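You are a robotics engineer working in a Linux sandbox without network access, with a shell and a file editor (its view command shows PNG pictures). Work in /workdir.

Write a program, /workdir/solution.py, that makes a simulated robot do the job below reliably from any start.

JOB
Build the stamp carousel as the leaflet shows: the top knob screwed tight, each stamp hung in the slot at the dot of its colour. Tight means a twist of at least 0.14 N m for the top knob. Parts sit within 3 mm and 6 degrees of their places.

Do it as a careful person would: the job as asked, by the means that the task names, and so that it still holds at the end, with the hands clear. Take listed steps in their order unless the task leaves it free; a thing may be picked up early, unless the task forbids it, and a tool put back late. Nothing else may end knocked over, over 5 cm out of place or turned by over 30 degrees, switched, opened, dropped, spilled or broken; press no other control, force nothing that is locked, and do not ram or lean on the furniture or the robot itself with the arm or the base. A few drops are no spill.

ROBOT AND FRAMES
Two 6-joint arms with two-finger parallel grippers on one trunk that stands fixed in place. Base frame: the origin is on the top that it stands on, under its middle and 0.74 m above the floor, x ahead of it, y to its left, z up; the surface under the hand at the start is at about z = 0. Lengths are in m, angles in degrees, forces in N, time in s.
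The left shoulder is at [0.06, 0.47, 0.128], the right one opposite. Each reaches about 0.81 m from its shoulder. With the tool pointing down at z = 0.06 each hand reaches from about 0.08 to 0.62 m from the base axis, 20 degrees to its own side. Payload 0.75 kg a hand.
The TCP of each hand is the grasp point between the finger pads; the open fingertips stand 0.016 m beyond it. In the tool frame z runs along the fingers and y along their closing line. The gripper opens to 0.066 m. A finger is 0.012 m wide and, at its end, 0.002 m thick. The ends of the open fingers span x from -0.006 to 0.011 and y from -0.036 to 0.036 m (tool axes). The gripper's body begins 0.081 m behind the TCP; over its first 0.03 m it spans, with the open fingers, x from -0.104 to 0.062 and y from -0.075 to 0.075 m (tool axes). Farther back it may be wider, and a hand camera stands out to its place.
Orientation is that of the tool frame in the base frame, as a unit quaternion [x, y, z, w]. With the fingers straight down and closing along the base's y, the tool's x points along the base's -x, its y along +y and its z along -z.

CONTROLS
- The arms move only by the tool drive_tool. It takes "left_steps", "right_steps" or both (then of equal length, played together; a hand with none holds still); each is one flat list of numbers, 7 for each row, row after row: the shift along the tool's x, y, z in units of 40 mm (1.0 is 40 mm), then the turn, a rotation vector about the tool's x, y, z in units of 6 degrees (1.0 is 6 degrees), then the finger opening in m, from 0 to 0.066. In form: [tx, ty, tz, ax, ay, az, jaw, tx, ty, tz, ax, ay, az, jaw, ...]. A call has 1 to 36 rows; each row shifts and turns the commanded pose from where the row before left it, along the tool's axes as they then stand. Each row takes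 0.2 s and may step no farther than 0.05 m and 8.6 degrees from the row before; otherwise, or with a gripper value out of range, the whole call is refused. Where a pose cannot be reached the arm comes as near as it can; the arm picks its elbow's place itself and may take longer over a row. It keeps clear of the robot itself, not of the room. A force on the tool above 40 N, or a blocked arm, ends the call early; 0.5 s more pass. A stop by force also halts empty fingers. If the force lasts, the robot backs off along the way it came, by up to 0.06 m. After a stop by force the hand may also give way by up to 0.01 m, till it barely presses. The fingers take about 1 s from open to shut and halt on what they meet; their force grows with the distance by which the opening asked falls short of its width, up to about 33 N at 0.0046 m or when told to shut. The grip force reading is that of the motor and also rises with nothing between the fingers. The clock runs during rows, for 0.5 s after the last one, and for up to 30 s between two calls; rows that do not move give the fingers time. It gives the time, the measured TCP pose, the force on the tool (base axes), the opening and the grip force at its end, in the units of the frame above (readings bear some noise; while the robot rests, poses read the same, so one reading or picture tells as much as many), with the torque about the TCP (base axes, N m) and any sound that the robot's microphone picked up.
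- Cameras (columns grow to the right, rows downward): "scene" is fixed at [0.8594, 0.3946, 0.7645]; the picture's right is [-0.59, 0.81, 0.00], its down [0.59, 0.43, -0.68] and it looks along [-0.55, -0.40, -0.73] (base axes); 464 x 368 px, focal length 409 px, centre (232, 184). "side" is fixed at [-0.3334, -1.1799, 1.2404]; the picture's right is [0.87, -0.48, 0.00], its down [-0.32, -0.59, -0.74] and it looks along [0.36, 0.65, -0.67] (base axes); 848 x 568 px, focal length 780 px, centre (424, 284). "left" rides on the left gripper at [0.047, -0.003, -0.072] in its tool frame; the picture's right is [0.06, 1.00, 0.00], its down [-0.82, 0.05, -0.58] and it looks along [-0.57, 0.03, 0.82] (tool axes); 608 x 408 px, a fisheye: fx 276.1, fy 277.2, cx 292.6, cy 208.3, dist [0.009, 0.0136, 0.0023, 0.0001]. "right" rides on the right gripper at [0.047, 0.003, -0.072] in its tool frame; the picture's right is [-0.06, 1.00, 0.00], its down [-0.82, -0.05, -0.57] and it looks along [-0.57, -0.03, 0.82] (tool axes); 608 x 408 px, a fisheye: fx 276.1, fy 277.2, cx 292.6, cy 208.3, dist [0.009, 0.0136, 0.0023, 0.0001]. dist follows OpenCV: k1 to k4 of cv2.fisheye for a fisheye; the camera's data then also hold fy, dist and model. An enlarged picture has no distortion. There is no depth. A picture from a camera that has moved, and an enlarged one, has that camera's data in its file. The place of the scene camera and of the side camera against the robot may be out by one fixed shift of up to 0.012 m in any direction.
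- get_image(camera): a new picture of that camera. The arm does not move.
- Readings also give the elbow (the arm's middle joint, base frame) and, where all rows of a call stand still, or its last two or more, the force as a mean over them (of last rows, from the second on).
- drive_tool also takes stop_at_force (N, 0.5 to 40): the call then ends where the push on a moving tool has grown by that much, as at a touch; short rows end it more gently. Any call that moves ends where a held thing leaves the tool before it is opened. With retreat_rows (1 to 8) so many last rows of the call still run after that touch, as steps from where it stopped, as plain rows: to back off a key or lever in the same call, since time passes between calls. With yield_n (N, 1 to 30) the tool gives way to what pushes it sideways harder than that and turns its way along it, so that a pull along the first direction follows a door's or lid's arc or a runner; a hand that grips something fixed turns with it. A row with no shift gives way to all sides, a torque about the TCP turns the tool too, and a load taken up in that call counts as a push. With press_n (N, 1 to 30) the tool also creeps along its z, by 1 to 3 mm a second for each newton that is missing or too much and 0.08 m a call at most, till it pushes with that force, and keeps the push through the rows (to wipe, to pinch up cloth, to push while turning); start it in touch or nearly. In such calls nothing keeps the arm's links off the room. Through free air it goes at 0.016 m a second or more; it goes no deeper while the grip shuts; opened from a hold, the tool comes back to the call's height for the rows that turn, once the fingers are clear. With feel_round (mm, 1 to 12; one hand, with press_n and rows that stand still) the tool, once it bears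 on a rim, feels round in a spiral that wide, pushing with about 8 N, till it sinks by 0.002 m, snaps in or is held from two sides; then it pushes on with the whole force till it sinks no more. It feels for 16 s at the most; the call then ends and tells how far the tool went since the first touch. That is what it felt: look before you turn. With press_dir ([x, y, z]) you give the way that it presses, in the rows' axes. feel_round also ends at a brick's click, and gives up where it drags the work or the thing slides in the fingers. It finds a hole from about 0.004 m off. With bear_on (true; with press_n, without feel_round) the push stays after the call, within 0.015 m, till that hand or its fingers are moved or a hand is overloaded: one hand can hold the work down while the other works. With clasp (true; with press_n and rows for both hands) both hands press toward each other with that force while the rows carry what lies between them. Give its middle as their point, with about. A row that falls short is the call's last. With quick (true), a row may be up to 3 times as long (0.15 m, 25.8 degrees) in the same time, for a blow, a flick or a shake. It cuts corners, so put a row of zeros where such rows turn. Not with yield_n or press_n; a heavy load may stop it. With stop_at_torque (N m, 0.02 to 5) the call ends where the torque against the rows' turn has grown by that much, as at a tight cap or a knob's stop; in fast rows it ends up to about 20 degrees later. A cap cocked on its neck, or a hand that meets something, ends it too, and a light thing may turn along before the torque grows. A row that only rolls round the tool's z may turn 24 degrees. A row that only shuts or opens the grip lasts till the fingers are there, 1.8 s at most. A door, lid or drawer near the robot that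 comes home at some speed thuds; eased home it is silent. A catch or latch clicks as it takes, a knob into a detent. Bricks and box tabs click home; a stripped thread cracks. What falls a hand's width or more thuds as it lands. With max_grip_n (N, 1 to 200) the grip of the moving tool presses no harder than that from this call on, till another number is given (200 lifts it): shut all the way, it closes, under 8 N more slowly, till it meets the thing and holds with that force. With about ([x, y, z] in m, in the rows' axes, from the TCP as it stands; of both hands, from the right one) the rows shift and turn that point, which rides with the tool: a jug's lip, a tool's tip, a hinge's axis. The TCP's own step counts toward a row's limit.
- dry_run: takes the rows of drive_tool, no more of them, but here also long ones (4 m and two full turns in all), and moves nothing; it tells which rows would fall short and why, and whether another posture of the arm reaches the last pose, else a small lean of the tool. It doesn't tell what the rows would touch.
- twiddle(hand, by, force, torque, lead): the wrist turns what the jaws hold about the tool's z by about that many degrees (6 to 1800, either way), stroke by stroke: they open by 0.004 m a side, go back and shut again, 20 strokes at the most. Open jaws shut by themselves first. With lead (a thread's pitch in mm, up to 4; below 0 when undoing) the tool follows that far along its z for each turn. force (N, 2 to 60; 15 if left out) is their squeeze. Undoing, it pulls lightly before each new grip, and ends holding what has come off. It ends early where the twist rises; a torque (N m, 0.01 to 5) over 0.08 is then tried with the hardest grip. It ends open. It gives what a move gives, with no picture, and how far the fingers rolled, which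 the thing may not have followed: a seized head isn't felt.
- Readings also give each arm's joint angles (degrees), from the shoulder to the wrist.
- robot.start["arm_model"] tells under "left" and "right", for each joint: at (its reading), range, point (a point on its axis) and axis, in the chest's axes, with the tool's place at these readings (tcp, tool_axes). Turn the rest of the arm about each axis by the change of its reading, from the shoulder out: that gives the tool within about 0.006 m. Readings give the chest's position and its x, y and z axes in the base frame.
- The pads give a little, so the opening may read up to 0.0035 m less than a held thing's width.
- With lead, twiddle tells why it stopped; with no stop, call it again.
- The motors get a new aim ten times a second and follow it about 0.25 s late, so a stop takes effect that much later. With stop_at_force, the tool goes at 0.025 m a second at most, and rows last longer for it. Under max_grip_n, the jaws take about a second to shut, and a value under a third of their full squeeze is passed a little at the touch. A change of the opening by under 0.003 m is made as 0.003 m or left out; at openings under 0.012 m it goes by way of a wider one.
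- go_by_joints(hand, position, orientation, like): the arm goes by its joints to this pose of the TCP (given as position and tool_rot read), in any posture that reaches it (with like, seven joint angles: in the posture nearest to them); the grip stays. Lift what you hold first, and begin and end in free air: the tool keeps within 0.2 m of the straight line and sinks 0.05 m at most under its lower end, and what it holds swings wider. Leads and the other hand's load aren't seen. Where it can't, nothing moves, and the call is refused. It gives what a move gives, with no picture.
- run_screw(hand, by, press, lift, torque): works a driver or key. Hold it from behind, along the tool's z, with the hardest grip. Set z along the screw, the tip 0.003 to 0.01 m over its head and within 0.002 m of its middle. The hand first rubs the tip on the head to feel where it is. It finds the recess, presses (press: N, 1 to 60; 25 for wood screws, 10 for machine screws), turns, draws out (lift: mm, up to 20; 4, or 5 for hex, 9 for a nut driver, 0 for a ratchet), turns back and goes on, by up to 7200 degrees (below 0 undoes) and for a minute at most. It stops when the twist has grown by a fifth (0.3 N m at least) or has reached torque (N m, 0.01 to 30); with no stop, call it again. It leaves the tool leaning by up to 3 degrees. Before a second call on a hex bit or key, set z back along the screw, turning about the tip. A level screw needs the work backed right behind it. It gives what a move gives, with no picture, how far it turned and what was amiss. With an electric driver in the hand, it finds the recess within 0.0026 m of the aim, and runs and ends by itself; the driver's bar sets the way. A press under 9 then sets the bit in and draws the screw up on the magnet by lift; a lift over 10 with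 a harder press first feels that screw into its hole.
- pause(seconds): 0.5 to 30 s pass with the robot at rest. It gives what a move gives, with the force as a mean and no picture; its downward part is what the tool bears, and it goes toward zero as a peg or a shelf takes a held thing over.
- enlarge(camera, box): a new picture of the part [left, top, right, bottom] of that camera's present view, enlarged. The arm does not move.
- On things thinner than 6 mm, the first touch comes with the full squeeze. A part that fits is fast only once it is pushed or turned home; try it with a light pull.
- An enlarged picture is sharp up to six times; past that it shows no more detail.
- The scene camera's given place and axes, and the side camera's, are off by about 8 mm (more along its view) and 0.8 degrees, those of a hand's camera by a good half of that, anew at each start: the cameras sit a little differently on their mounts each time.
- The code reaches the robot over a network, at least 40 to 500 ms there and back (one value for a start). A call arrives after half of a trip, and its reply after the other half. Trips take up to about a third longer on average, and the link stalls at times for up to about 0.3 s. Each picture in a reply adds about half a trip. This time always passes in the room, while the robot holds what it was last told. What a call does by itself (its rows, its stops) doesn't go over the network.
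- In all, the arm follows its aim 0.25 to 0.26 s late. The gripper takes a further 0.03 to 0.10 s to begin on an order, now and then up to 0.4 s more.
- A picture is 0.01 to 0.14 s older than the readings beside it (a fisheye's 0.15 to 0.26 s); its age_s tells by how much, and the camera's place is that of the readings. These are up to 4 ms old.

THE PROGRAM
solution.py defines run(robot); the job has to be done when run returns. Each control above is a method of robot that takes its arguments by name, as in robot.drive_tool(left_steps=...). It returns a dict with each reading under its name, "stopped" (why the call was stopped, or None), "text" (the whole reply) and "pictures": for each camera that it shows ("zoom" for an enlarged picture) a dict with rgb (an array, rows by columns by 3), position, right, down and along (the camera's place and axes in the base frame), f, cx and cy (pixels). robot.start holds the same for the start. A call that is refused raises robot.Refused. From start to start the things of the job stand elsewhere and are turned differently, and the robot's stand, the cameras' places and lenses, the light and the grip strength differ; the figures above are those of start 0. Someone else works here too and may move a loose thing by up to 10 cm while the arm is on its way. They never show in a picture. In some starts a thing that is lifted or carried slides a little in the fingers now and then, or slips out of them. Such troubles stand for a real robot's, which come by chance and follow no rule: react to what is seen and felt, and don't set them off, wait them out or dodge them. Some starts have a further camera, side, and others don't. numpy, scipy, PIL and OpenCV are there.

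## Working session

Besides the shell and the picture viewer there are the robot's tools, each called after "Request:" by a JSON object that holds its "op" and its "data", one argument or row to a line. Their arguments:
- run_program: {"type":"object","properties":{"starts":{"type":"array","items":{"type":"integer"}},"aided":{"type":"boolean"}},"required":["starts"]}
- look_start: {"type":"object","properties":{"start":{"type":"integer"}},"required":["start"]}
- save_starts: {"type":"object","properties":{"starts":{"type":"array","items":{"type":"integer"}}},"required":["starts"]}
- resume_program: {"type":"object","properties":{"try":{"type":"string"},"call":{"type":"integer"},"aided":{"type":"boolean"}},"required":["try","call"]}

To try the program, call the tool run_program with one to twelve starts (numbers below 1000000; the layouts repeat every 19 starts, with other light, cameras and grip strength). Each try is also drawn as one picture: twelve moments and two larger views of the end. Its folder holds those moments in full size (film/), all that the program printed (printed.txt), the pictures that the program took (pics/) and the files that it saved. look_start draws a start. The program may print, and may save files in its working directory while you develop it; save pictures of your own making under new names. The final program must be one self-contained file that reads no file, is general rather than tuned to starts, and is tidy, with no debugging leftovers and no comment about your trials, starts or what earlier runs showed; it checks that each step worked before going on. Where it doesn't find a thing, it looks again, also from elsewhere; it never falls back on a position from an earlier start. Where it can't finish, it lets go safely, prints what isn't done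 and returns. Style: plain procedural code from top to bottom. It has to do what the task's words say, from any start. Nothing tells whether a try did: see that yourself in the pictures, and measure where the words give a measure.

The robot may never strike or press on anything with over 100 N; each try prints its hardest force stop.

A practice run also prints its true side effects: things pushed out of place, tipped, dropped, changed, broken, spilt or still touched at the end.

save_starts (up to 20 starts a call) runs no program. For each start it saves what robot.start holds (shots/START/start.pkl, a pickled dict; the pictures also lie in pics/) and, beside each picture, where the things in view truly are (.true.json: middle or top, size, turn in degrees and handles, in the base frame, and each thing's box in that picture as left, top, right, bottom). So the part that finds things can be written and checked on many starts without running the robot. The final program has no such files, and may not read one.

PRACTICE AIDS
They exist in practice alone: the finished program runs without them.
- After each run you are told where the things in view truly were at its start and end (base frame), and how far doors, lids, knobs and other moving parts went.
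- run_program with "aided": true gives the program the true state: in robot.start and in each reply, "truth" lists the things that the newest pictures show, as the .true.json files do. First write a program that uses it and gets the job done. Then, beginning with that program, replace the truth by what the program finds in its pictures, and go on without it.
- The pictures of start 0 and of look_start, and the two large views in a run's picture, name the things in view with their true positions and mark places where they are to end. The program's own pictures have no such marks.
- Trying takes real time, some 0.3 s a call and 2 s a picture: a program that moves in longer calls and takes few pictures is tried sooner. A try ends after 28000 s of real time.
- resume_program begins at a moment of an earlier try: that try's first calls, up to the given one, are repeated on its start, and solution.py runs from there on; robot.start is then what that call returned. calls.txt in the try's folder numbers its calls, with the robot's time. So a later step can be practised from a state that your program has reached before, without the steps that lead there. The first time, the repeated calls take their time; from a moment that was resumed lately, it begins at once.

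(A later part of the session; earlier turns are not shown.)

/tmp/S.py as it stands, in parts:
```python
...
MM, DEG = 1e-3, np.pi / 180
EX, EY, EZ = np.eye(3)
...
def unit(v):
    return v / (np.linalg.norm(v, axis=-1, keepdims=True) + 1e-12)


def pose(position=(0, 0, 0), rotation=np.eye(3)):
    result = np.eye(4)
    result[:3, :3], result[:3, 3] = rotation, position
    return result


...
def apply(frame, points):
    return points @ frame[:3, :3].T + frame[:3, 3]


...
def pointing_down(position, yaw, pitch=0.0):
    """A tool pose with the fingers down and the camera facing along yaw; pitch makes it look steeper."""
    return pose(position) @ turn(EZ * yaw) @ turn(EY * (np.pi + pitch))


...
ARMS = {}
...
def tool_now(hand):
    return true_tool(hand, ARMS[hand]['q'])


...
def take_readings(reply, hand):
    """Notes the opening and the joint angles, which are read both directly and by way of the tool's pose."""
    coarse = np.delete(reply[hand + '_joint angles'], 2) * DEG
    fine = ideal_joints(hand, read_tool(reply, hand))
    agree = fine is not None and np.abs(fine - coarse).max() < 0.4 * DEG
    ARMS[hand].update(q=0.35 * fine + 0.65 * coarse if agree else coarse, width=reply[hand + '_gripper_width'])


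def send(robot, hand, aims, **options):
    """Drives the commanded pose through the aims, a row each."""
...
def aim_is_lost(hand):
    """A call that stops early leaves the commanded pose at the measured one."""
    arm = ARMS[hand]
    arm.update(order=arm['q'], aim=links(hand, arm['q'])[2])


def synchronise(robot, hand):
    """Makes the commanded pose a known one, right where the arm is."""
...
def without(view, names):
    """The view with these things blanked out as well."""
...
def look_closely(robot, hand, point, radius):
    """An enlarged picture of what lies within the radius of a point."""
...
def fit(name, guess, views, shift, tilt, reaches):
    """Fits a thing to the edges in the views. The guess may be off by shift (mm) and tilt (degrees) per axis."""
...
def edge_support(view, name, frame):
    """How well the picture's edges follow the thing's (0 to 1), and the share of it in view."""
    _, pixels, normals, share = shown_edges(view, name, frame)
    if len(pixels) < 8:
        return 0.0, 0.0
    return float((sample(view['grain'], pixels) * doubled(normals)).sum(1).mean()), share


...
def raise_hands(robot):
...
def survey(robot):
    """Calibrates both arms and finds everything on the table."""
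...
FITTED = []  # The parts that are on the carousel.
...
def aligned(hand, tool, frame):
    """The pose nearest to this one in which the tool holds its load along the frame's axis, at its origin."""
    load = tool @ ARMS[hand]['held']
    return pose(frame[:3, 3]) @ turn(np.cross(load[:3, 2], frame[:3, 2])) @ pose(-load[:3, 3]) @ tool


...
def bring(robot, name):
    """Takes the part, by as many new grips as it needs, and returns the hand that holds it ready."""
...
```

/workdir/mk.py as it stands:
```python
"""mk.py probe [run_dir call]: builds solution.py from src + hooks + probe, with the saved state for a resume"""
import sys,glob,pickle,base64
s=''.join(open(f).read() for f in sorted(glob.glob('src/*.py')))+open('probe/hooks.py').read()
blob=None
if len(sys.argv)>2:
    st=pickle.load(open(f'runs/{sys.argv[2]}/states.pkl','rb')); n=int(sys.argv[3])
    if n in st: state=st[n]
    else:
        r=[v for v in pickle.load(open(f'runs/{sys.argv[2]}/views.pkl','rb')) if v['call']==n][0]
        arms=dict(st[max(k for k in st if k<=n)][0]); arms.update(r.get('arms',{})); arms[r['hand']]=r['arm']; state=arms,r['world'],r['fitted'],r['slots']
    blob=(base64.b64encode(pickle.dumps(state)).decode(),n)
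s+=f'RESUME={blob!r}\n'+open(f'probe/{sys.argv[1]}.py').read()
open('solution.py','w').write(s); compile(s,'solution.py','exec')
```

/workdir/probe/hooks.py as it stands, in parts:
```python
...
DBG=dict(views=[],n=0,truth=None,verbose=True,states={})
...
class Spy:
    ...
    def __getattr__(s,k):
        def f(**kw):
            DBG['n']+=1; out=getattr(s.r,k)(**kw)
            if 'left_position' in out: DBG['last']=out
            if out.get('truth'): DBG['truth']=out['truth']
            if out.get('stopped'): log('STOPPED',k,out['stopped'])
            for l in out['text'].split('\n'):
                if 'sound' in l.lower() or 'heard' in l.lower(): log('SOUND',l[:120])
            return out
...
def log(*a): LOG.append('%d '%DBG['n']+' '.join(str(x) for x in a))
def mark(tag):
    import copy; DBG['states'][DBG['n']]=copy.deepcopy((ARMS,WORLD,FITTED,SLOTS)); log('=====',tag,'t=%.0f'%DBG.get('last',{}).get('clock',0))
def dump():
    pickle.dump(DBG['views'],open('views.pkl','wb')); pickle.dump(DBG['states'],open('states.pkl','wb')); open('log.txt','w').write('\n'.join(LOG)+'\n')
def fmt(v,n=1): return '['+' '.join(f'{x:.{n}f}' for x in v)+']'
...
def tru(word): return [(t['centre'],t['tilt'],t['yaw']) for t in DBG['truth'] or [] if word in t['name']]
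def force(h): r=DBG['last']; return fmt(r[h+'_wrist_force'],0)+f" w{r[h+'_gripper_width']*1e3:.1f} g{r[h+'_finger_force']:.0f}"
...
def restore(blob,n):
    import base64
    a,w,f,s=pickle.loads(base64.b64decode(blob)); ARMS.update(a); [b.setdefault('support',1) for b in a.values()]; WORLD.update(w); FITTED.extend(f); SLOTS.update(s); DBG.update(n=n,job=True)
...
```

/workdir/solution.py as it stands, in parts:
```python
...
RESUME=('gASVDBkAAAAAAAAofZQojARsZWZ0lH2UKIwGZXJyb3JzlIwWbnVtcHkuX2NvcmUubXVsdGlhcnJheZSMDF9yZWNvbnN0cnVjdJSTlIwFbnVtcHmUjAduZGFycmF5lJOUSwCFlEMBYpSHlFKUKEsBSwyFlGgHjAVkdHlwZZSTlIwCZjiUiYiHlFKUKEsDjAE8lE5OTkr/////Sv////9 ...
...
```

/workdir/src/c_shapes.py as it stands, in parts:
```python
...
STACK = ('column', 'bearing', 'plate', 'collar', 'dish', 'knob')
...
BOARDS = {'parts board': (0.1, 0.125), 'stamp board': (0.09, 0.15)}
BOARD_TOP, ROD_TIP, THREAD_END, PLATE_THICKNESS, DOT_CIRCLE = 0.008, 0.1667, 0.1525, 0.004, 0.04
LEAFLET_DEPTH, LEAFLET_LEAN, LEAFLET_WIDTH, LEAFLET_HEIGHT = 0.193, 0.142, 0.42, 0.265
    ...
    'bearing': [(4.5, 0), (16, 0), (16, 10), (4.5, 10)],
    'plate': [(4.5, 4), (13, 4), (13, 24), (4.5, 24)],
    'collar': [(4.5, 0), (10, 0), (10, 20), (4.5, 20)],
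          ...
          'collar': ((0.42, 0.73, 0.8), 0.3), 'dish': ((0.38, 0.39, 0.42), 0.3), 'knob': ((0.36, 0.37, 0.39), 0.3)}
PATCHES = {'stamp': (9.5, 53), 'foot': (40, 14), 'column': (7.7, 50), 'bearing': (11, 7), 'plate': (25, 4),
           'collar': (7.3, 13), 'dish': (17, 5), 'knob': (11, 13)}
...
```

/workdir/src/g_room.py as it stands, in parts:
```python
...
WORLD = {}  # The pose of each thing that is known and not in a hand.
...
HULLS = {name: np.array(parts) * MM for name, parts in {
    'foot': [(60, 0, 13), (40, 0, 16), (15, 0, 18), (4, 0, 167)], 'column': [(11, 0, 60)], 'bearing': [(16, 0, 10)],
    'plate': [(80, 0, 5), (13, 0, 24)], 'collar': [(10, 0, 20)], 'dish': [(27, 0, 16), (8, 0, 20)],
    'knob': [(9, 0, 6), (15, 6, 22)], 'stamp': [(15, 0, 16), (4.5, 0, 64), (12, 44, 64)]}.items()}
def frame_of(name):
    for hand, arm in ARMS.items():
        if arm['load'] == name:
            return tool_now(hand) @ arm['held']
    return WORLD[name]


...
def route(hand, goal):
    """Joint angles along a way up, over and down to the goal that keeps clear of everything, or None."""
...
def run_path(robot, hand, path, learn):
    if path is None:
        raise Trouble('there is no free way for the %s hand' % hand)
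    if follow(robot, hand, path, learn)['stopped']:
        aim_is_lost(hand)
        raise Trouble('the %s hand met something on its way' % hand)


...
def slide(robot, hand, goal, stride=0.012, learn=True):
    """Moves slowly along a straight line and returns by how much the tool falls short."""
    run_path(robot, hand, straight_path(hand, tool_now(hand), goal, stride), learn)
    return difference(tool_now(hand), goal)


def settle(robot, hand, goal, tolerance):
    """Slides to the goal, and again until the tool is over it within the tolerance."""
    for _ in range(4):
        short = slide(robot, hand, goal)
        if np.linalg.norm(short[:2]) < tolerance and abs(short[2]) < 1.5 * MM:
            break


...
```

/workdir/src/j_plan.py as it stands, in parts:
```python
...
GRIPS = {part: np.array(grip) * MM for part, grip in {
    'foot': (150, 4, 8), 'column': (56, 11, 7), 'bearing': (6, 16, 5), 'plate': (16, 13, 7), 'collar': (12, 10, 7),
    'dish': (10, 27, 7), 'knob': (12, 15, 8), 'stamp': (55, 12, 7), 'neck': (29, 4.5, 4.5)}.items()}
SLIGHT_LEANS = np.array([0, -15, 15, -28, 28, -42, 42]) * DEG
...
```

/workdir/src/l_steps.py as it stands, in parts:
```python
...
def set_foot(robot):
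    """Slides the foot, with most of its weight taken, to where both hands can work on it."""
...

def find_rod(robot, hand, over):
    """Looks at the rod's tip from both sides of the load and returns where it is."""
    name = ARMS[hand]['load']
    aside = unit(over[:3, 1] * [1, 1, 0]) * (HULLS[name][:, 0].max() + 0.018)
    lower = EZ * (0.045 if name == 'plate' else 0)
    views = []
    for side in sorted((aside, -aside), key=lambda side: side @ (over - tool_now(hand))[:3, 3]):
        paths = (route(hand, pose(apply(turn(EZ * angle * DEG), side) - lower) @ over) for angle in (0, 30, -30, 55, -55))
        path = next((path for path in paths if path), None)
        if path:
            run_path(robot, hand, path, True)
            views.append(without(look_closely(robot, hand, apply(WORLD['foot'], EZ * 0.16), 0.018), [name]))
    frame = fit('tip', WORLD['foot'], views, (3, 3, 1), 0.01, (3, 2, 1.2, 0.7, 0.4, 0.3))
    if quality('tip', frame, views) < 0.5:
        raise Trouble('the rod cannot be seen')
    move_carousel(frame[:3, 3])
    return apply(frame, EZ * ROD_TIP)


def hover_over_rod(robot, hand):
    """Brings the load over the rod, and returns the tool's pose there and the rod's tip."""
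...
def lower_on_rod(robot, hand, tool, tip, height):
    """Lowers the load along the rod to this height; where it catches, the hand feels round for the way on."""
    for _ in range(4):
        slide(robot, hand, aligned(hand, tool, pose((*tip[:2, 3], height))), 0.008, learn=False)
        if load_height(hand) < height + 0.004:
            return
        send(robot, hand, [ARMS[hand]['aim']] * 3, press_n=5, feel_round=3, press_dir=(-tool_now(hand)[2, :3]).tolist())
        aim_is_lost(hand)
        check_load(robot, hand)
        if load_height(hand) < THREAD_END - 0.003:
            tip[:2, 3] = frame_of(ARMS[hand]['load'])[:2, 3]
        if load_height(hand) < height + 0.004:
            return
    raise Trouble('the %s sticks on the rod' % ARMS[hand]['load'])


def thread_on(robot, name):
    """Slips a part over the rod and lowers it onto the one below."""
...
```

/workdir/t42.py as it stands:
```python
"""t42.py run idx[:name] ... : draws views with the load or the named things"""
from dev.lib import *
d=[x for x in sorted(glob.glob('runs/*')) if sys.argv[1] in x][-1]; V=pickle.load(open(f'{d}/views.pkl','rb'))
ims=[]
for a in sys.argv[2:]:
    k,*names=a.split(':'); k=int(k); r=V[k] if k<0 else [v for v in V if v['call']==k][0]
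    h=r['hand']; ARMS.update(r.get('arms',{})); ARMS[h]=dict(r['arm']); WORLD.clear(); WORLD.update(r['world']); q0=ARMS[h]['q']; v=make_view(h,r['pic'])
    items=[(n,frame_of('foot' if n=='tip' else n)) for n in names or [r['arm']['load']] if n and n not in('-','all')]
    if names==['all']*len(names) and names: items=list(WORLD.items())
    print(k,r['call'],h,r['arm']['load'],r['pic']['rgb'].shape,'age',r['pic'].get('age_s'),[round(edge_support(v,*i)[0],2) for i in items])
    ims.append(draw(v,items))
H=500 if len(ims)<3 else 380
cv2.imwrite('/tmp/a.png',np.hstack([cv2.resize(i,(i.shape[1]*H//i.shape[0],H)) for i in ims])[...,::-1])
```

View /tmp/a.png

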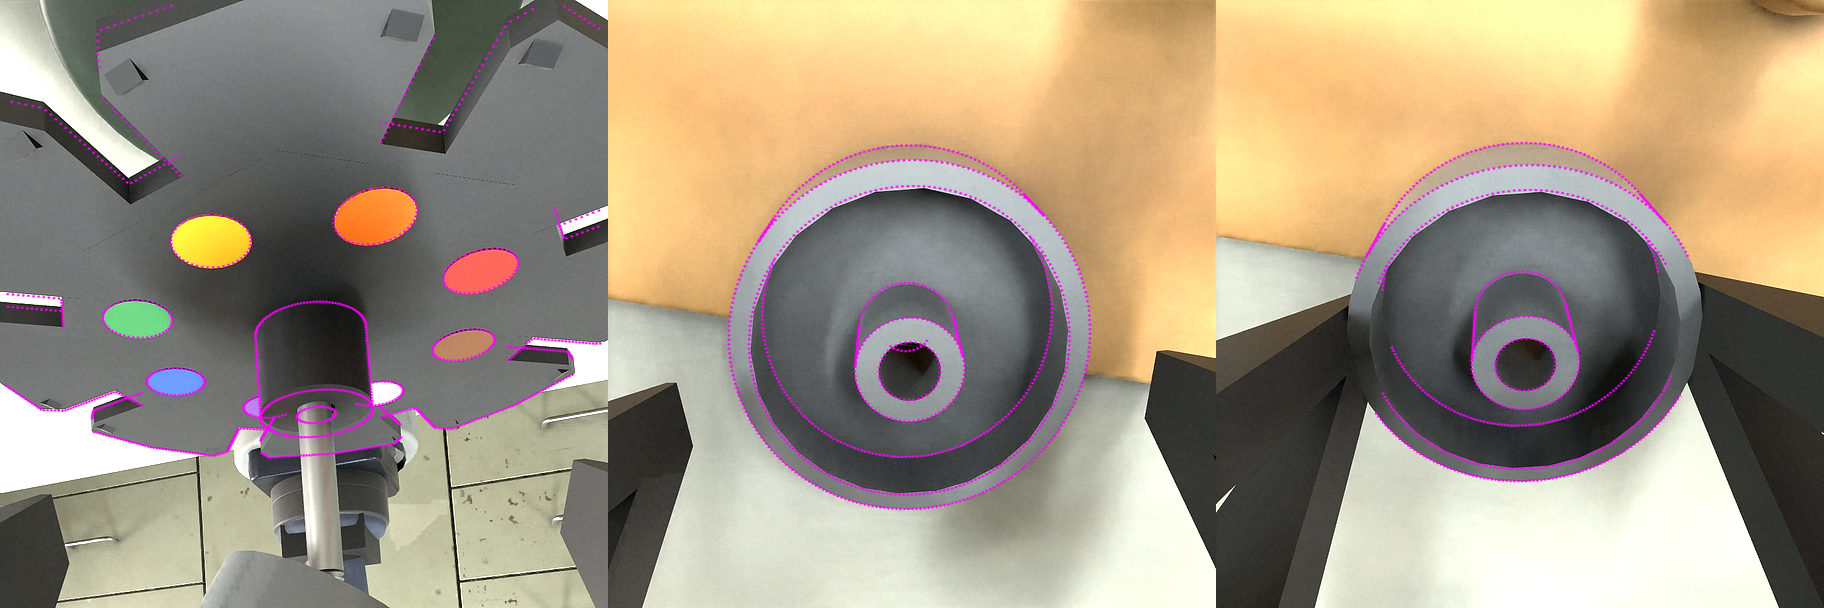

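```bash
cd /workdir && cat > /tmp/e.py <<'E'
from dev.ed import *
sub('c_shapes.py',"0.1525, 0.004, 0.04","0.1525, 0.006, 0.04")
sub('c_shapes.py',"'plate': [(4.5, 4), (13, 4),","'plate': [(4.5, 6), (13, 6),")
sub('c_shapes.py',"'plate': (25, 4)","'plate': (25, 6)")
sub('g_room.py',"'plate': [(80, 0, 5)","'plate': [(80, 0, 7)")
sub('j_plan.py',"'plate': (16, 13, 7)","'plate': (17.5, 13, 7)")
sub('j_plan.py',"'knob': (12, 15, 8)","'knob': (11, 15, 7)")
cut('l_steps.py',"def find_rod(","    frame = fit('tip'",'''def find_rod(robot, hand, over):
    """Looks at the rod's tip from both sides of the load and returns where it is."""
    name = ARMS[hand]['load']
    away, lower = HULLS[name][:, 0].max() + 0.018, EZ * (0.045 if name == 'plate' else 0)
    sideways = unit(over[:3, 1] * [1, 1, 0])
    backward, views = np.cross(EZ, sideways), []
    for side in sorted((sideways, -sideways), key=lambda side: side @ (over - tool_now(hand))[:3, 3]):
        for angle in np.array([0, -25, 25, -50, 50] if name == 'plate' else [-25, 0, -50, 25]) * DEG:
            path = route(hand, pose(away * (np.cos(angle) * side + np.sin(angle) * backward) - lower) @ over)
            if path:
                run_path(robot, hand, path, True)
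                view = without(look_closely(robot, hand, apply(WORLD['foot'], EZ * 0.16), 0.018), [name])
                if edge_support(view, 'tip', WORLD['foot'])[1] > 0.7:
                    views.append(view)
                    break
''')
sub('l_steps.py',"""        send(robot, hand, [ARMS[hand]['aim']] * 3, press_n=5, feel_round=3, press_dir=(-tool_now(hand)[2, :3]).tolist())
        aim_is_lost(hand)
""","""        send(robot, hand, [ARMS[hand]['aim']] * 3, press_n=5, feel_round=2, press_dir=(-tool_now(hand)[2, :3]).tolist())
        synchronise(robot, hand)
""")
E
PYTHONPATH=. python /tmp/e.py
python - <<'E'
from dev.lib import *
t=pointing_down((0,0,0),0); s=unit(t[:3,1]*[1,1,0]); print(t[:3,0],np.cross(EZ,s))
E
python - <<'E'
s=open('/workdir/probe/hooks.py').read()
s=s.replace("            if out.get('stopped'): log('STOPPED',k,out['stopped'])\n","""            if out.get('stopped'): log('STOPPED',k,out['stopped'][:150])
            if 'feel_round' in kw or k in('twiddle','go_by_joints') and DBG.get('job'):
                log(k,'t=%.0f'%out['clock'],[l for l in out['text'].split('\\n') if not l.startswith(('left_','right_','chest','clock','stopped')) and 'joints allow' not in l],force(kw.get('hand') or ('left' if 'left_steps' in kw else 'right')))
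""")
open('/workdir/probe/hooks.py','w').write(s)
E
cat > probe/p2.py <<'E'
def run(robot):
    robot=Spy(robot)
    try:
        if RESUME: restore(*RESUME)
        else: raise_hands(robot); survey(robot); mark('foot'); set_foot(robot)
        for name in STACK[:-1]:
            if name not in FITTED: mark(name); thread_on(robot,name)
        mark('knob')
        hand=bring(robot,'knob'); tool,tip=hover_over_rod(robot,hand); mark('hover')
        def rep(t):
            look_closely(robot,hand,tip[:3,3],0.03); log(t,fmt(frame_of('knob')[:3,3]/MM),tru('knob'),tru('foot'),tru('plate'),force(hand),fmt(DBG['last'][hand+'_torque'],2),'q6 %.0f'%(ARMS[hand]['q'][5]/DEG))
        settle(robot,hand,pose(EZ*0.003)@aligned(hand,tool,tip),0.8*MM)
        slide(robot,hand,pose(-EZ*0.007)@aligned(hand,tool,tip),0.004,learn=False); rep('down')
        for by in (360,720,1800,1800):
            r=robot.twiddle(hand=hand,by=by,lead=1.25,torque=0.2); take_readings(r,hand); rep('twiddled')
    except Exception as e:
        log(repr(e) if isinstance(e,Trouble) else traceback.format_exc()[-500:]); print(repr(e))
    finally: dump()
E
python mk.py p2
```

```text
[-1.  0. -0.] [-1.  0.  0.]
```

Request:
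{"op": "run_program", "data": {
  "starts": [34,24,28,23],
  "aided": true
}}

```text
start 34: the program ran to its end; ended at 355 s after 134 calls; force stops 0; side effects: none; picture: runs/026_start34/film.png
truly, at the start (base frame, m): carousel foot middle [0.365, 0.01, 0.083], turned -90.0 degrees; chrome column middle [0.41, 0.385, 0.038], turned 35.0 degrees; brass bearing middle [0.334, 0.351, 0.013], turned -93.0 degrees; slotted plate middle [0.333, 0.238, 0.02], turned -93.0 degrees; teal collar middle [0.274, 0.355, 0.018], turned -93.0 degrees; clip dish middle [0.441, -0.352, 0.018], turned -9.0 degrees; round stamp middle [0.4, -0.2, 0.04], turned -90.0 degrees; round stamp middle [0.283, -0.249, 0.04], turned -146.0 degrees; round stamp middle [0.375, -0.316, 0.04], turned 34.0 degrees; round stamp middle [0.32, -0.142, 0.04], turned -90.0 degrees; round stamp middle [0.295, -0.314, 0.04], turned -17.0 degrees; round stamp middle [0.4, -0.258, 0.04], turned -90.0 degrees; round stamp middle [0.32, -0.2, 0.04], turned -90.0 degrees; round stamp middle [0.4, -0.142, 0.04], turned -90.0 degrees; top knob middle [0.33, -0.411, 0.019], turned 134.0 degrees; stamp board middle [0.355, -0.27, 0.004], turned -90.0 degrees
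truly, at the end (base frame, m): carousel foot middle [0.234, -0.039, 0.083], turned -88.0 degrees; chrome column middle [0.233, -0.039, 0.05], turned 5.0 degrees; brass bearing middle [0.234, -0.039, 0.085], turned -110.0 degrees; slotted plate middle [0.233, -0.039, 0.102], turned -124.0 degrees; teal collar middle [0.287, 0.295, 0.018], turned -93.0 degrees; clip dish middle [0.441, -0.352, 0.018], turned -9.0 degrees; round stamp middle [0.4, -0.2, 0.04], turned -90.0 degrees; round stamp middle [0.283, -0.249, 0.04], turned -146.0 degrees; round stamp middle [0.375, -0.316, 0.04], turned 34.0 degrees; round stamp middle [0.32, -0.142, 0.04], turned -90.0 degrees; round stamp middle [0.295, -0.314, 0.04], turned -17.0 degrees; round stamp middle [0.4, -0.258, 0.04], turned -90.0 degrees; round stamp middle [0.32, -0.2, 0.04], turned -90.0 degrees; round stamp middle [0.4, -0.142, 0.04], turned -90.0 degrees; top knob middle [0.33, -0.411, 0.019], turned 134.0 degrees; carousel parts board middle [0.329, 0.271, 0.004], turned -93.0 degrees
Trouble('the collar is not where it was')

start 24: the program ran to its end; ended at 368 s after 156 calls; force stops 0; side effects: none; picture: runs/026_start24/film.png
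truly, at the start (base frame, m): carousel foot middle [0.365, 0.01, 0.083], turned -90.0 degrees; chrome column middle [0.404, 0.335, 0.038], turned -10.0 degrees; brass bearing middle [0.461, 0.343, 0.011], turned 151.0 degrees; slotted plate middle [0.339, 0.225, 0.02], turned -100.0 degrees; teal collar middle [0.294, 0.348, 0.018], turned -100.0 degrees; clip dish middle [0.4, -0.388, 0.018], turned -90.0 degrees; round stamp middle [0.4, -0.2, 0.04], turned -90.0 degrees; round stamp middle [0.32, -0.258, 0.04], turned -90.0 degrees; round stamp middle [0.338, -0.306, 0.04], turned -107.0 degrees; round stamp middle [0.32, -0.142, 0.04], turned -90.0 degrees; round stamp middle [0.27, -0.31, 0.04], turned -146.0 degrees; round stamp middle [0.433, -0.269, 0.04], turned 69.0 degrees; round stamp middle [0.32, -0.2, 0.04], turned -90.0 degrees; round stamp middle [0.4, -0.142, 0.04], turned -90.0 degrees; top knob middle [0.32, -0.388, 0.019], turned 0.0 degrees; stamp board middle [0.355, -0.27, 0.004], turned -90.0 degrees
truly, at the end (base frame, m): carousel foot middle [0.228, -0.038, 0.083], turned -90.0 degrees; chrome column middle [0.228, -0.038, 0.05], turned -69.0 degrees; brass bearing middle [0.228, -0.038, 0.085], turned 83.0 degrees; slotted plate middle [0.229, -0.038, 0.102], turned -126.0 degrees; teal collar middle [0.229, -0.038, 0.124], turned -139.0 degrees; clip dish middle [0.383, -0.341, 0.018], turned -89.0 degrees; round stamp middle [0.4, -0.2, 0.04], turned -90.0 degrees; round stamp middle [0.32, -0.258, 0.04], turned -90.0 degrees; round stamp middle [0.338, -0.306, 0.04], turned -107.0 degrees; round stamp middle [0.32, -0.142, 0.04], turned -90.0 degrees; round stamp middle [0.27, -0.31, 0.04], turned -146.0 degrees; round stamp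 middle [0.433, -0.269, 0.04], turned 69.0 degrees; round stamp middle [0.32, -0.2, 0.04], turned -90.0 degrees; round stamp middle [0.4, -0.142, 0.04], turned -90.0 degrees; top knob middle [0.32, -0.388, 0.019], turned 0.0 degrees; stamp board middle [0.355, -0.27, 0.004], turned -90.0 degrees
Trouble('the dish is not where it was')

start 28: the program ran to its end; ended at 192 s after 89 calls; force stops 0; side effects: none; picture: runs/026_start28/film.png
truly, at the start (base frame, m): carousel foot middle [0.315, -0.04, 0.083], turned -90.0 degrees; chrome column middle [0.344, 0.311, 0.038], turned -2.0 degrees; brass bearing middle [0.395, 0.355, 0.005], turned -12.0 degrees; slotted plate middle [0.31, 0.175, 0.02], turned -85.0 degrees; teal collar middle [0.234, 0.282, 0.018], turned -85.0 degrees; clip dish middle [0.332, -0.474, 0.017], turned 106.0 degrees; round stamp middle [0.35, -0.25, 0.04], turned -90.0 degrees; round stamp middle [0.27, -0.308, 0.04], turned -90.0 degrees; round stamp middle [0.315, -0.356, 0.04], turned 178.0 degrees; round stamp middle [0.27, -0.192, 0.04], turned -90.0 degrees; round stamp middle [0.248, -0.381, 0.04], turned -138.0 degrees; round stamp middle [0.394, -0.308, 0.04], turned 38.0 degrees; round stamp middle [0.27, -0.25, 0.04], turned -90.0 degrees; round stamp middle [0.35, -0.192, 0.04], turned -90.0 degrees; top knob middle [0.27, -0.438, 0.019], turned 0.0 degrees; stamp board middle [0.305, -0.32, 0.004], turned -90.0 degrees
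truly, at the end (base frame, m): carousel foot middle [0.244, -0.047, 0.083], turned -84.0 degrees; chrome column middle [0.243, -0.048, 0.05], turned -36.0 degrees; brass bearing middle [0.395, 0.355, 0.005], turned -12.0 degrees; slotted plate middle [0.31, 0.175, 0.02], turned -85.0 degrees; teal collar middle [0.234, 0.282, 0.018], turned -85.0 degrees; clip dish middle [0.332, -0.474, 0.017], turned 106.0 degrees; round stamp middle [0.35, -0.25, 0.04], turned -90.0 degrees; round stamp middle [0.27, -0.308, 0.04], turned -90.0 degrees; round stamp middle [0.315, -0.356, 0.04], turned 178.0 degrees; round stamp middle [0.27, -0.192, 0.04], turned -90.0 degrees; round stamp middle [0.248, -0.381, 0.04], turned -138.0 degrees; round stamp middle [0.394, -0.308, 0.04], turned 38.0 degrees; round stamp middle [0.27, -0.25, 0.04], turned -90.0 degrees; round stamp middle [0.35, -0.192, 0.04], turned -90.0 degrees; top knob middle [0.27, -0.438, 0.019], turned 0.0 degrees; carousel parts board middle [0.301, 0.207, 0.004], turned -85.0 degrees
Trouble('there is no way to take the bearing')

start 23: the program ran to its end; ended at 604 s after 216 calls; force stops 0; side effects: none; picture: runs/026_start23/film.png
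truly, at the start (base frame, m): carousel foot middle [0.365, 0.01, 0.083], turned -90.0 degrees; chrome column middle [0.4, 0.351, 0.038], turned 49.0 degrees; brass bearing middle [0.353, 0.329, 0.013], turned -93.0 degrees; slotted plate middle [0.353, 0.216, 0.02], turned -93.0 degrees; teal collar middle [0.293, 0.333, 0.018], turned -93.0 degrees; clip dish middle [0.449, -0.383, 0.017], turned -173.0 degrees; round stamp middle [0.4, -0.2, 0.04], turned -90.0 degrees; round stamp middle [0.273, -0.247, 0.04], turned -19.0 degrees; round stamp middle [0.4, -0.316, 0.04], turned -90.0 degrees; round stamp middle [0.32, -0.142, 0.04], turned -90.0 degrees; round stamp middle [0.228, -0.396, 0.032], turned -30.0 degrees; round stamp middle [0.4, -0.258, 0.04], turned -90.0 degrees; round stamp middle [0.32, -0.2, 0.04], turned -90.0 degrees; round stamp middle [0.4, -0.142, 0.04], turned -90.0 degrees; top knob middle [0.374, -0.401, 0.019], turned 19.0 degrees; stamp board middle [0.355, -0.27, 0.004], turned -90.0 degrees
truly, at the end (base frame, m): carousel foot middle [0.246, -0.042, 0.083], turned -93.0 degrees; chrome column middle [0.246, -0.042, 0.05], turned 10.0 degrees; brass bearing middle [0.246, -0.042, 0.085], turned -121.0 degrees; slotted plate middle [0.246, -0.042, 0.102], turned -123.0 degrees; teal collar middle [0.246, -0.042, 0.124], turned -159.0 degrees; clip dish middle [0.246, -0.041, 0.144], turned -11.0 degrees; round stamp middle [0.4, -0.2, 0.04], turned -90.0 degrees; round stamp middle [0.273, -0.247, 0.04], turned -19.0 degrees; round stamp middle [0.4, -0.316, 0.04], turned -90.0 degrees; round stamp middle [0.32, -0.142, 0.04], turned -90.0 degrees; round stamp middle [0.228, -0.396, 0.032], turned -30.0 degrees; round stamp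 middle [0.4, -0.258, 0.04], turned -90.0 degrees; round stamp middle [0.32, -0.2, 0.04], turned -90.0 degrees; round stamp middle [0.4, -0.142, 0.04], turned -90.0 degrees; top knob middle [0.255, -0.022, 0.158], turned 57.0 degrees; stamp board middle [0.355, -0.27, 0.004], turned -90.0 degrees
```

```bash
cd /workdir && sed -n '/===== knob/,$p' runs/026_start23/log.txt | cut -c1-330; grep -h -A3 "drive_tool t=" runs/026_*/log.txt | cut -c1-200 | head -50; grep -h "rod \[" runs/026_*/log.txt
```

```text
188 ===== knob t=449
188  carry knob ('right', 'knob') lean 0 from [375 -400 18] [-0.00 0.00 1.00] rest None
190   refine knob q 0.84 [-0.2 1.0 2.1] [0.0 0.2 -0.0]
191   slide r [375 -399 53] short [-1.7 -0.4 -0.9][-0.1 0.0 0.0] [1 -0 4] w46.0 g0
192   refine knob q 0.83 [-0.1 0.3 -0.3] [0.0 0.1 -0.0]
193   slide r [375 -398 37] short [-1.0 0.1 0.1][-0.0 0.0 -0.1] [2 1 4] w46.0 g0
194   slide r [375 -398 29] short [0.0 -0.3 -0.2][-0.0 0.1 0.1] [2 -0 4] w46.0 g0
195   jaw 0 [2 0 5] w27.3 g31
196   slide r [375 -398 53] short [1.2 -1.7 1.9][0.2 -0.4 -0.0] [0 -0 -7] w27.3 g30
197   load knob [-1.8 0.3 -2.2][0.2 -13.7 0.1] sup 0.86
201   rod [236.9 -35.9 167.1] moved [0.0 -0.3 0.4] sup 0.82
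203   load knob [13.3 0.1 -2.4][-0.0 23.3 0.0] sup 0.56
204   slide r [246 -35 192] short [-0.7 -0.1 2.2][0.3 -0.4 -0.4] [5 13 2] w27.3 g31
204 ===== hover t=482
205   slide r [246 -35 187] short [-0.8 0.3 0.5][0.0 -0.2 -0.2] [4 13 2] w27.3 g31
206   slide r [246 -35 187] short [0.1 0.1 -0.2][-0.1 -0.2 -0.2] [5 13 2] w27.3 g31
207   slide r [246 -35 177] short [-1.3 0.4 -4.1][-0.4 0.4 -0.1] [4 6 10] w27.0 g31
208 down [238.1 -35.8 164.2] [([0.25, -0.037, 0.172], 3, 18.0)] [([0.239, -0.038, 0.083], 0, -85.0)] [([0.239, -0.038, 0.102], 0, -115.0)] [4 6 10] w27.0 g31 [-0.30 0.25 -0.02] q6 62
209 STOPPED twiddle the grip shut on nothing
209 twiddle t=510 ['fingers rolled: 90.0', 'strokes: 2'] [-1 -4 -0] w8.8 g16
210 twiddled [237.7 -28.5 158.6] [([0.24, -0.059, 0.158], 37, -110.0)] [([0.239, -0.038, 0.083], 0, -85.0)] [([0.239, -0.038, 0.102], 0, -115.0)] [-1 -4 -0] w8.8 g16 [0.23 -0.01 0.00] q6 160
211 STOPPED twiddle the grip shut on nothing
211 twiddle t=585 ['fingers rolled: 154.0', 'strokes: 4'] [1 6 4] w6.0 g31
212 twiddled [232.7 -51.8 158.3] [([0.255, -0.022, 0.158], 35, 57.0)] [([0.246, -0.042, 0.083], 0, -93.0)] [([0.246, -0.042, 0.102], 0, -123.0)] [1 6 4] w6.0 g31 [0.03 0.13 -0.01] q6 25
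213 STOPPED twiddle the grip shut on nothing
213 twiddle t=601 ['fingers rolled: 8.0', 'strokes: 1'] [-1 -1 1] w0.0 g24
214 twiddled [227.9 -49.5 156.7] [([0.255, -0.022, 0.158], 36, 57.0)] [([0.246, -0.042, 0.083], 0, -93.0)] [([0.246, -0.042, 0.102], 0, -123.0)] [-1 -1 1] w0.0 g24 [-0.03 0.01 0.04] q6 42
215 STOPPED twiddle the jaws are shut, and hold nothing
215 twiddle t=604 ['fingers rolled: 0.0', 'strokes: 0'] [-1 -2 1] w0.0 g24
216 twiddled [227.9 -49.5 156.7] [([0.255, -0.022, 0.158], 36, 57.0)] [([0.246, -0.042, 0.083], 0, -93.0)] [([0.246, -0.042, 0.102], 0, -123.0)] [-1 -2 1] w0.0 g24 [-0.04 -0.02 0.02] q6 42
98 drive_tool t=267 ['the left tool went since the first touch: [0.0001, -0.0005, -0.0002]'] [-4 10 8] w28.3 g31
99 go_by_joints t=268 [] [2 -5 1] w28.3 g31
100   load bearing [0.1 -0.0 -0.2][0.3 2.0 -0.3] sup 0.73
101   slide l [237 -37 98] short [-0.1 0.0 -2.3][0.3 0.2 0.4] [4 -11 1] w28.3 g30
--
126 drive_tool t=327 ['the left tool went since the first touch: [-0.0002, 0.0011, -0.0563]'] [2 -1 4] w24.2 g32
127 go_by_joints t=328 [] [2 -4 -4] w24.2 g31
128   load plate [0.6 0.0 -0.2][0.0 1.9 -0.6] sup 0.72
129   slide l [238 -36 116] short [0.2 -0.1 -1.8][0.3 0.2 -0.1] [5 -14 0] w24.2 g31
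--
153 drive_tool t=385 ['the left tool went since the first touch: [0.0003, 0.0002, -0.0386]'] [1 -2 6] w17.4 g31
154 go_by_joints t=386 [] [-3 8 -4] w17.4 g31
155   load collar [0.2 -0.0 -0.2][0.1 1.4 -0.1] sup 0.61
156   slide l [238 -37 134] short [0.1 0.2 -2.2][0.2 0.1 -0.1] [1 0 8] w17.4 g31
--
120 drive_tool t=286 ['the left tool went since the first touch: [-0.0001, 0.0014, -0.042]'] [2 -3 4] w24.2 g31
121 go_by_joints t=287 [] [-1 4 -4] w24.2 g31
122   load plate [0.5 0.0 -0.2][-0.0 1.5 0.1] sup 0.73
123   slide l [227 -40 117] short [0.0 0.6 -5.2][0.8 0.3 0.2] [-1 1 4] w24.2 g31
124 drive_tool t=309 ['the left tool went since the first touch: [0.0004, -0.0005, -0.0004]'] [-4 8 15] w24.4 g31
125 go_by_joints t=310 [] [-0 -1 0] w24.4 g31
126   load plate [0.4 0.1 -0.6][-0.2 1.1 0.0] sup 0.71
127   jaw 42 [-2 2 -4] w42.3 g0
--
80 drive_tool t=180 ['the left tool went since the first touch: [0.0007, -0.0004, -0.0284]'] [2 -4 3] w19.2 g33
81 go_by_joints t=180 [] [-2 4 -6] w19.2 g33
82   load column [2.9 -0.0 -2.1][0.0 3.8 -0.1] sup 0.86
83   slide l [246 -44 85] short [-0.7 1.3 -7.0][0.0 0.0 -0.3] [-3 7 12] w18.9 g33
--
84 drive_tool t=188 ['the left tool went since the first touch: [0.0001, -0.0004, -0.0056]'] [2 -4 1] w18.9 g33
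85 go_by_joints t=189 [] [-3 7 -2] w18.9 g33
86   load column [0.3 -0.3 -0.6][0.1 0.2 -0.3] sup 0.59
87   jaw 38 [-2 4 -0] w38.1 g0
--
98 drive_tool t=269 ['the left tool went since the first touch: [0.0003, 0.001, -0.0004]'] [-6 -4 11] w28.2 g33
99 go_by_joints t=270 [] [4 -12 1] w28.2 g33
100   load bearing [0.2 -0.0 -0.5][0.1 2.5 -0.1] sup 0.73
101   jaw 48 [4 -11 -1] w48.3 g0
--
127 drive_tool t=339 ['the left tool went since the first touch: [-0.0008, 0.0012, -0.0003]'] [4 -9 11] w24.3 g32
128 go_by_joints t=341 [] [-1 1 -6] w24.3 g33
129   load plate [0.7 -0.1 -0.5][-0.0 2.1 -1.1] sup 0.74
130   jaw 42 [0 1 -3] w42.3 g0
64   rod [237.8 -35.2 167.9] moved [0.1 0.6 1.2] sup 0.73
90   rod [237.6 -35.1 167.8] moved [0.3 0.8 1.1] sup 0.78
115   rod [237.2 -36.1 167.2] moved [-0.1 -0.5 0.5] sup 0.72
145   rod [237.6 -35.1 167.9] moved [0.2 -0.2 1.2] sup 0.85
174   rod [236.8 -36.0 167.5] moved [-0.5 -1.0 0.8] sup 0.82
201   rod [236.9 -35.9 167.1] moved [0.0 -0.3 0.4] sup 0.82
64   rod [226.4 -38.8 167.0] moved [-0.3 0.4 0.3] sup 0.72
88   rod [226.4 -38.9 166.7] moved [-0.5 0.6 -0.0] sup 0.74
110   rod [226.4 -39.0 166.6] moved [-0.3 0.1 -0.1] sup 0.73
142   rod [226.5 -39.0 167.1] moved [-0.1 0.4 0.4] sup 0.89
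65   rod [246.6 -46.1 166.6] moved [0.3 -0.6 -0.1] sup 0.73
64   rod [229.4 -39.2 166.6] moved [0.3 0.2 -0.1] sup 0.73
89   rod [229.1 -39.3 166.5] moved [-0.3 0.5 -0.2] sup 0.73
115   rod [230.2 -38.2 167.4] moved [1.0 1.4 0.7] sup 0.73
```

```bash
cd /workdir && grep -B6 -A4 "^98 drive" runs/026_start24/log.txt runs/026_start23/log.txt runs/026_start34/log.txt -h| cut -c1-130; grep -h -B4 -A6 "^127 drive" runs/026_start34/log.txt | cut -c1-130;  grep "carousel" runs/026_start*/log.txt | cut -c9-; tail -3 runs/026_start28/log.txt; python t42.py 026_start23 192:knob 197:knob 203:knob 208:-
```

```text
92   load bearing [0.0 0.0 0.1][-0.0 0.1 0.0] sup 0.91
93   slide l [238 -36 195] short [0.5 0.7 1.3][0.2 -0.3 -0.1] [5 -16 4] w28.3 g30
94   slide l [238 -36 190] short [0.0 -0.1 0.8][0.1 -0.2 -0.1] [6 -14 2] w28.3 g31
95   slide l [238 -36 180] short [0.2 -0.8 0.8][0.0 -0.2 -0.1] [6 -14 2] w28.3 g30
96   load bearing [-0.0 0.0 -0.0][-0.0 0.0 0.0] sup 0.90
97   slide l [238 -36 163] short [-0.4 -0.7 -8.7][1.1 0.5 -0.0] [1 -5 12] w28.3 g31
98 drive_tool t=267 ['the left tool went since the first touch: [0.0001, -0.0005, -0.0002]'] [-4 10 8] w28.3 g31
99 go_by_joints t=268 [] [2 -5 1] w28.3 g31
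100   load bearing [0.1 -0.0 -0.2][0.3 2.0 -0.3] sup 0.73
101   slide l [237 -37 98] short [-0.1 0.0 -2.3][0.3 0.2 0.4] [4 -11 1] w28.3 g30
102   jaw 48 [3 -8 -1] w48.4 g0
--
92   slide l [229 -40 193] short [0.3 -0.6 1.1][-0.4 -0.1 0.1] [4 -15 4] w28.2 g33
93   slide l [229 -40 188] short [-0.2 0.1 1.2][-0.1 0.0 -0.1] [5 -15 3] w28.2 g33
94   slide l [229 -40 178] short [-0.2 -0.4 0.7][-0.1 -0.0 -0.2] [4 -15 2] w28.2 g34
95   load bearing [0.0 -0.0 0.0][0.0 0.1 -0.0] sup 0.93
96   slide l [229 -40 163] short [0.3 -0.3 3.0][0.1 -0.2 -0.2] [3 -6 2] w28.2 g33
97   slide l [229 -40 98] short [-0.2 -0.9 -4.1][0.8 0.3 0.0] [0 -1 3] w28.2 g33
98 drive_tool t=269 ['the left tool went since the first touch: [0.0003, 0.001, -0.0004]'] [-6 -4 11] w28.2 g33
99 go_by_joints t=270 [] [4 -12 1] w28.2 g33
100   load bearing [0.2 -0.0 -0.5][0.1 2.5 -0.1] sup 0.73
101   jaw 48 [4 -11 -1] w48.3 g0
102   slide l [225 -20 154] short [2.7 -0.0 -1.9][0.0 -0.0 0.3] [1 -4 -4] w48.3 g0
123   slide l [231 -40 188] short [0.3 0.1 -1.3][0.3 0.1 -0.2] [5 -12 3] w24.3 g33
124   load plate [0.0 -0.0 -0.0][-0.0 -0.0 0.0] sup 0.85
125   slide l [231 -40 172] short [0.8 0.4 -3.7][0.5 -0.1 -0.1] [1 -1 4] w24.3 g33
126   slide l [231 -40 117] short [1.0 0.7 -4.7][0.7 0.2 0.0] [-1 1 3] w24.3 g33
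127 drive_tool t=339 ['the left tool went since the first touch: [-0.0008, 0.0012, -0.0003]'] [4 -9 11] w24.3 g32
128 go_by_joints t=341 [] [-1 1 -6] w24.3 g33
129   load plate [0.7 -0.1 -0.5][-0.0 2.1 -1.1] sup 0.74
130   jaw 42 [0 1 -3] w42.3 g0
131   slide l [224 -23 175] short [-0.4 0.0 0.2][-0.0 0.0 0.1] [0 -2 -5] w42.3 g0
132   carousel [-1.2 -1.0 0.3] tilt [0.1 -0.2] yaw 0.0 sup 0.74
132 ===== collar t=346
_start23/log.txt:51   carousel [-0.6 2.0 -0.2] tilt [0.2 0.1]  sup 0.84
_start23/log.txt:77   carousel [-0.5 -0.7 0.2] tilt [0.1 0.2]  sup 0.89
_start23/log.txt:104   carousel [-0.3 -0.4 0.6] tilt [0.2 -0.0]  sup 0.93
_start23/log.txt:132   carousel [0.2 1.1 1.0] tilt [0.1 -0.1] yaw -0.1 sup 0.70
_start23/log.txt:159   carousel [-0.3 0.1 1.0] tilt [0.2 -0.0] yaw 0.1 sup 0.79
_start23/log.txt:188   carousel [0.1 0.4 0.4] tilt [-0.0 -0.0] yaw 0.0 sup 0.91
_start24/log.txt:51   carousel [-0.1 1.5 -0.4] tilt [-0.1 0.0]  sup 0.72
_start24/log.txt:75   carousel [0.5 -0.7 -0.2] tilt [-0.1 0.0]  sup 0.88
_start24/log.txt:99   carousel [0.3 -0.3 -0.3] tilt [-0.1 -0.1]  sup 0.91
_start24/log.txt:129   carousel [0.3 -0.3 0.2] tilt [-0.0 -0.2] yaw -0.1 sup 0.74
_start24/log.txt:153   carousel [0.1 -0.5 0.2] tilt [-0.1 -0.1] yaw 0.0 sup 0.79
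_start28/log.txt:51   carousel [3.9 3.0 -0.0] tilt [-0.1 0.0]  sup 0.76
_start28/log.txt:89   carousel [0.3 -0.6 -0.3] tilt [0.1 0.0]  sup 0.84
_start34/log.txt:51   carousel [-0.3 -0.2 -0.7] tilt [0.1 0.0]  sup 0.86
_start34/log.txt:76   carousel [-0.0 -0.5 -0.5] tilt [0.1 -0.1]  sup 0.89
_start34/log.txt:103   carousel [0.2 -0.3 -0.5] tilt [0.1 -0.1]  sup 0.90
_start34/log.txt:132   carousel [-1.2 -1.0 0.3] tilt [0.1 -0.2] yaw 0.0 sup 0.74
89   carousel [0.3 -0.6 -0.3] tilt [0.1 0.0]  sup 0.84
89 ===== bearing t=192
89 Trouble('there is no way to take the bearing')
192 192 right None (608, 608, 3) age 0.185 [0.74]
197 197 right knob (608, 608, 3) age 0.173 [0.51]
203 203 right knob (608, 608, 3) age 0.176 [0.35]
208 208 right knob (608, 608, 3) age 0.171 []
```

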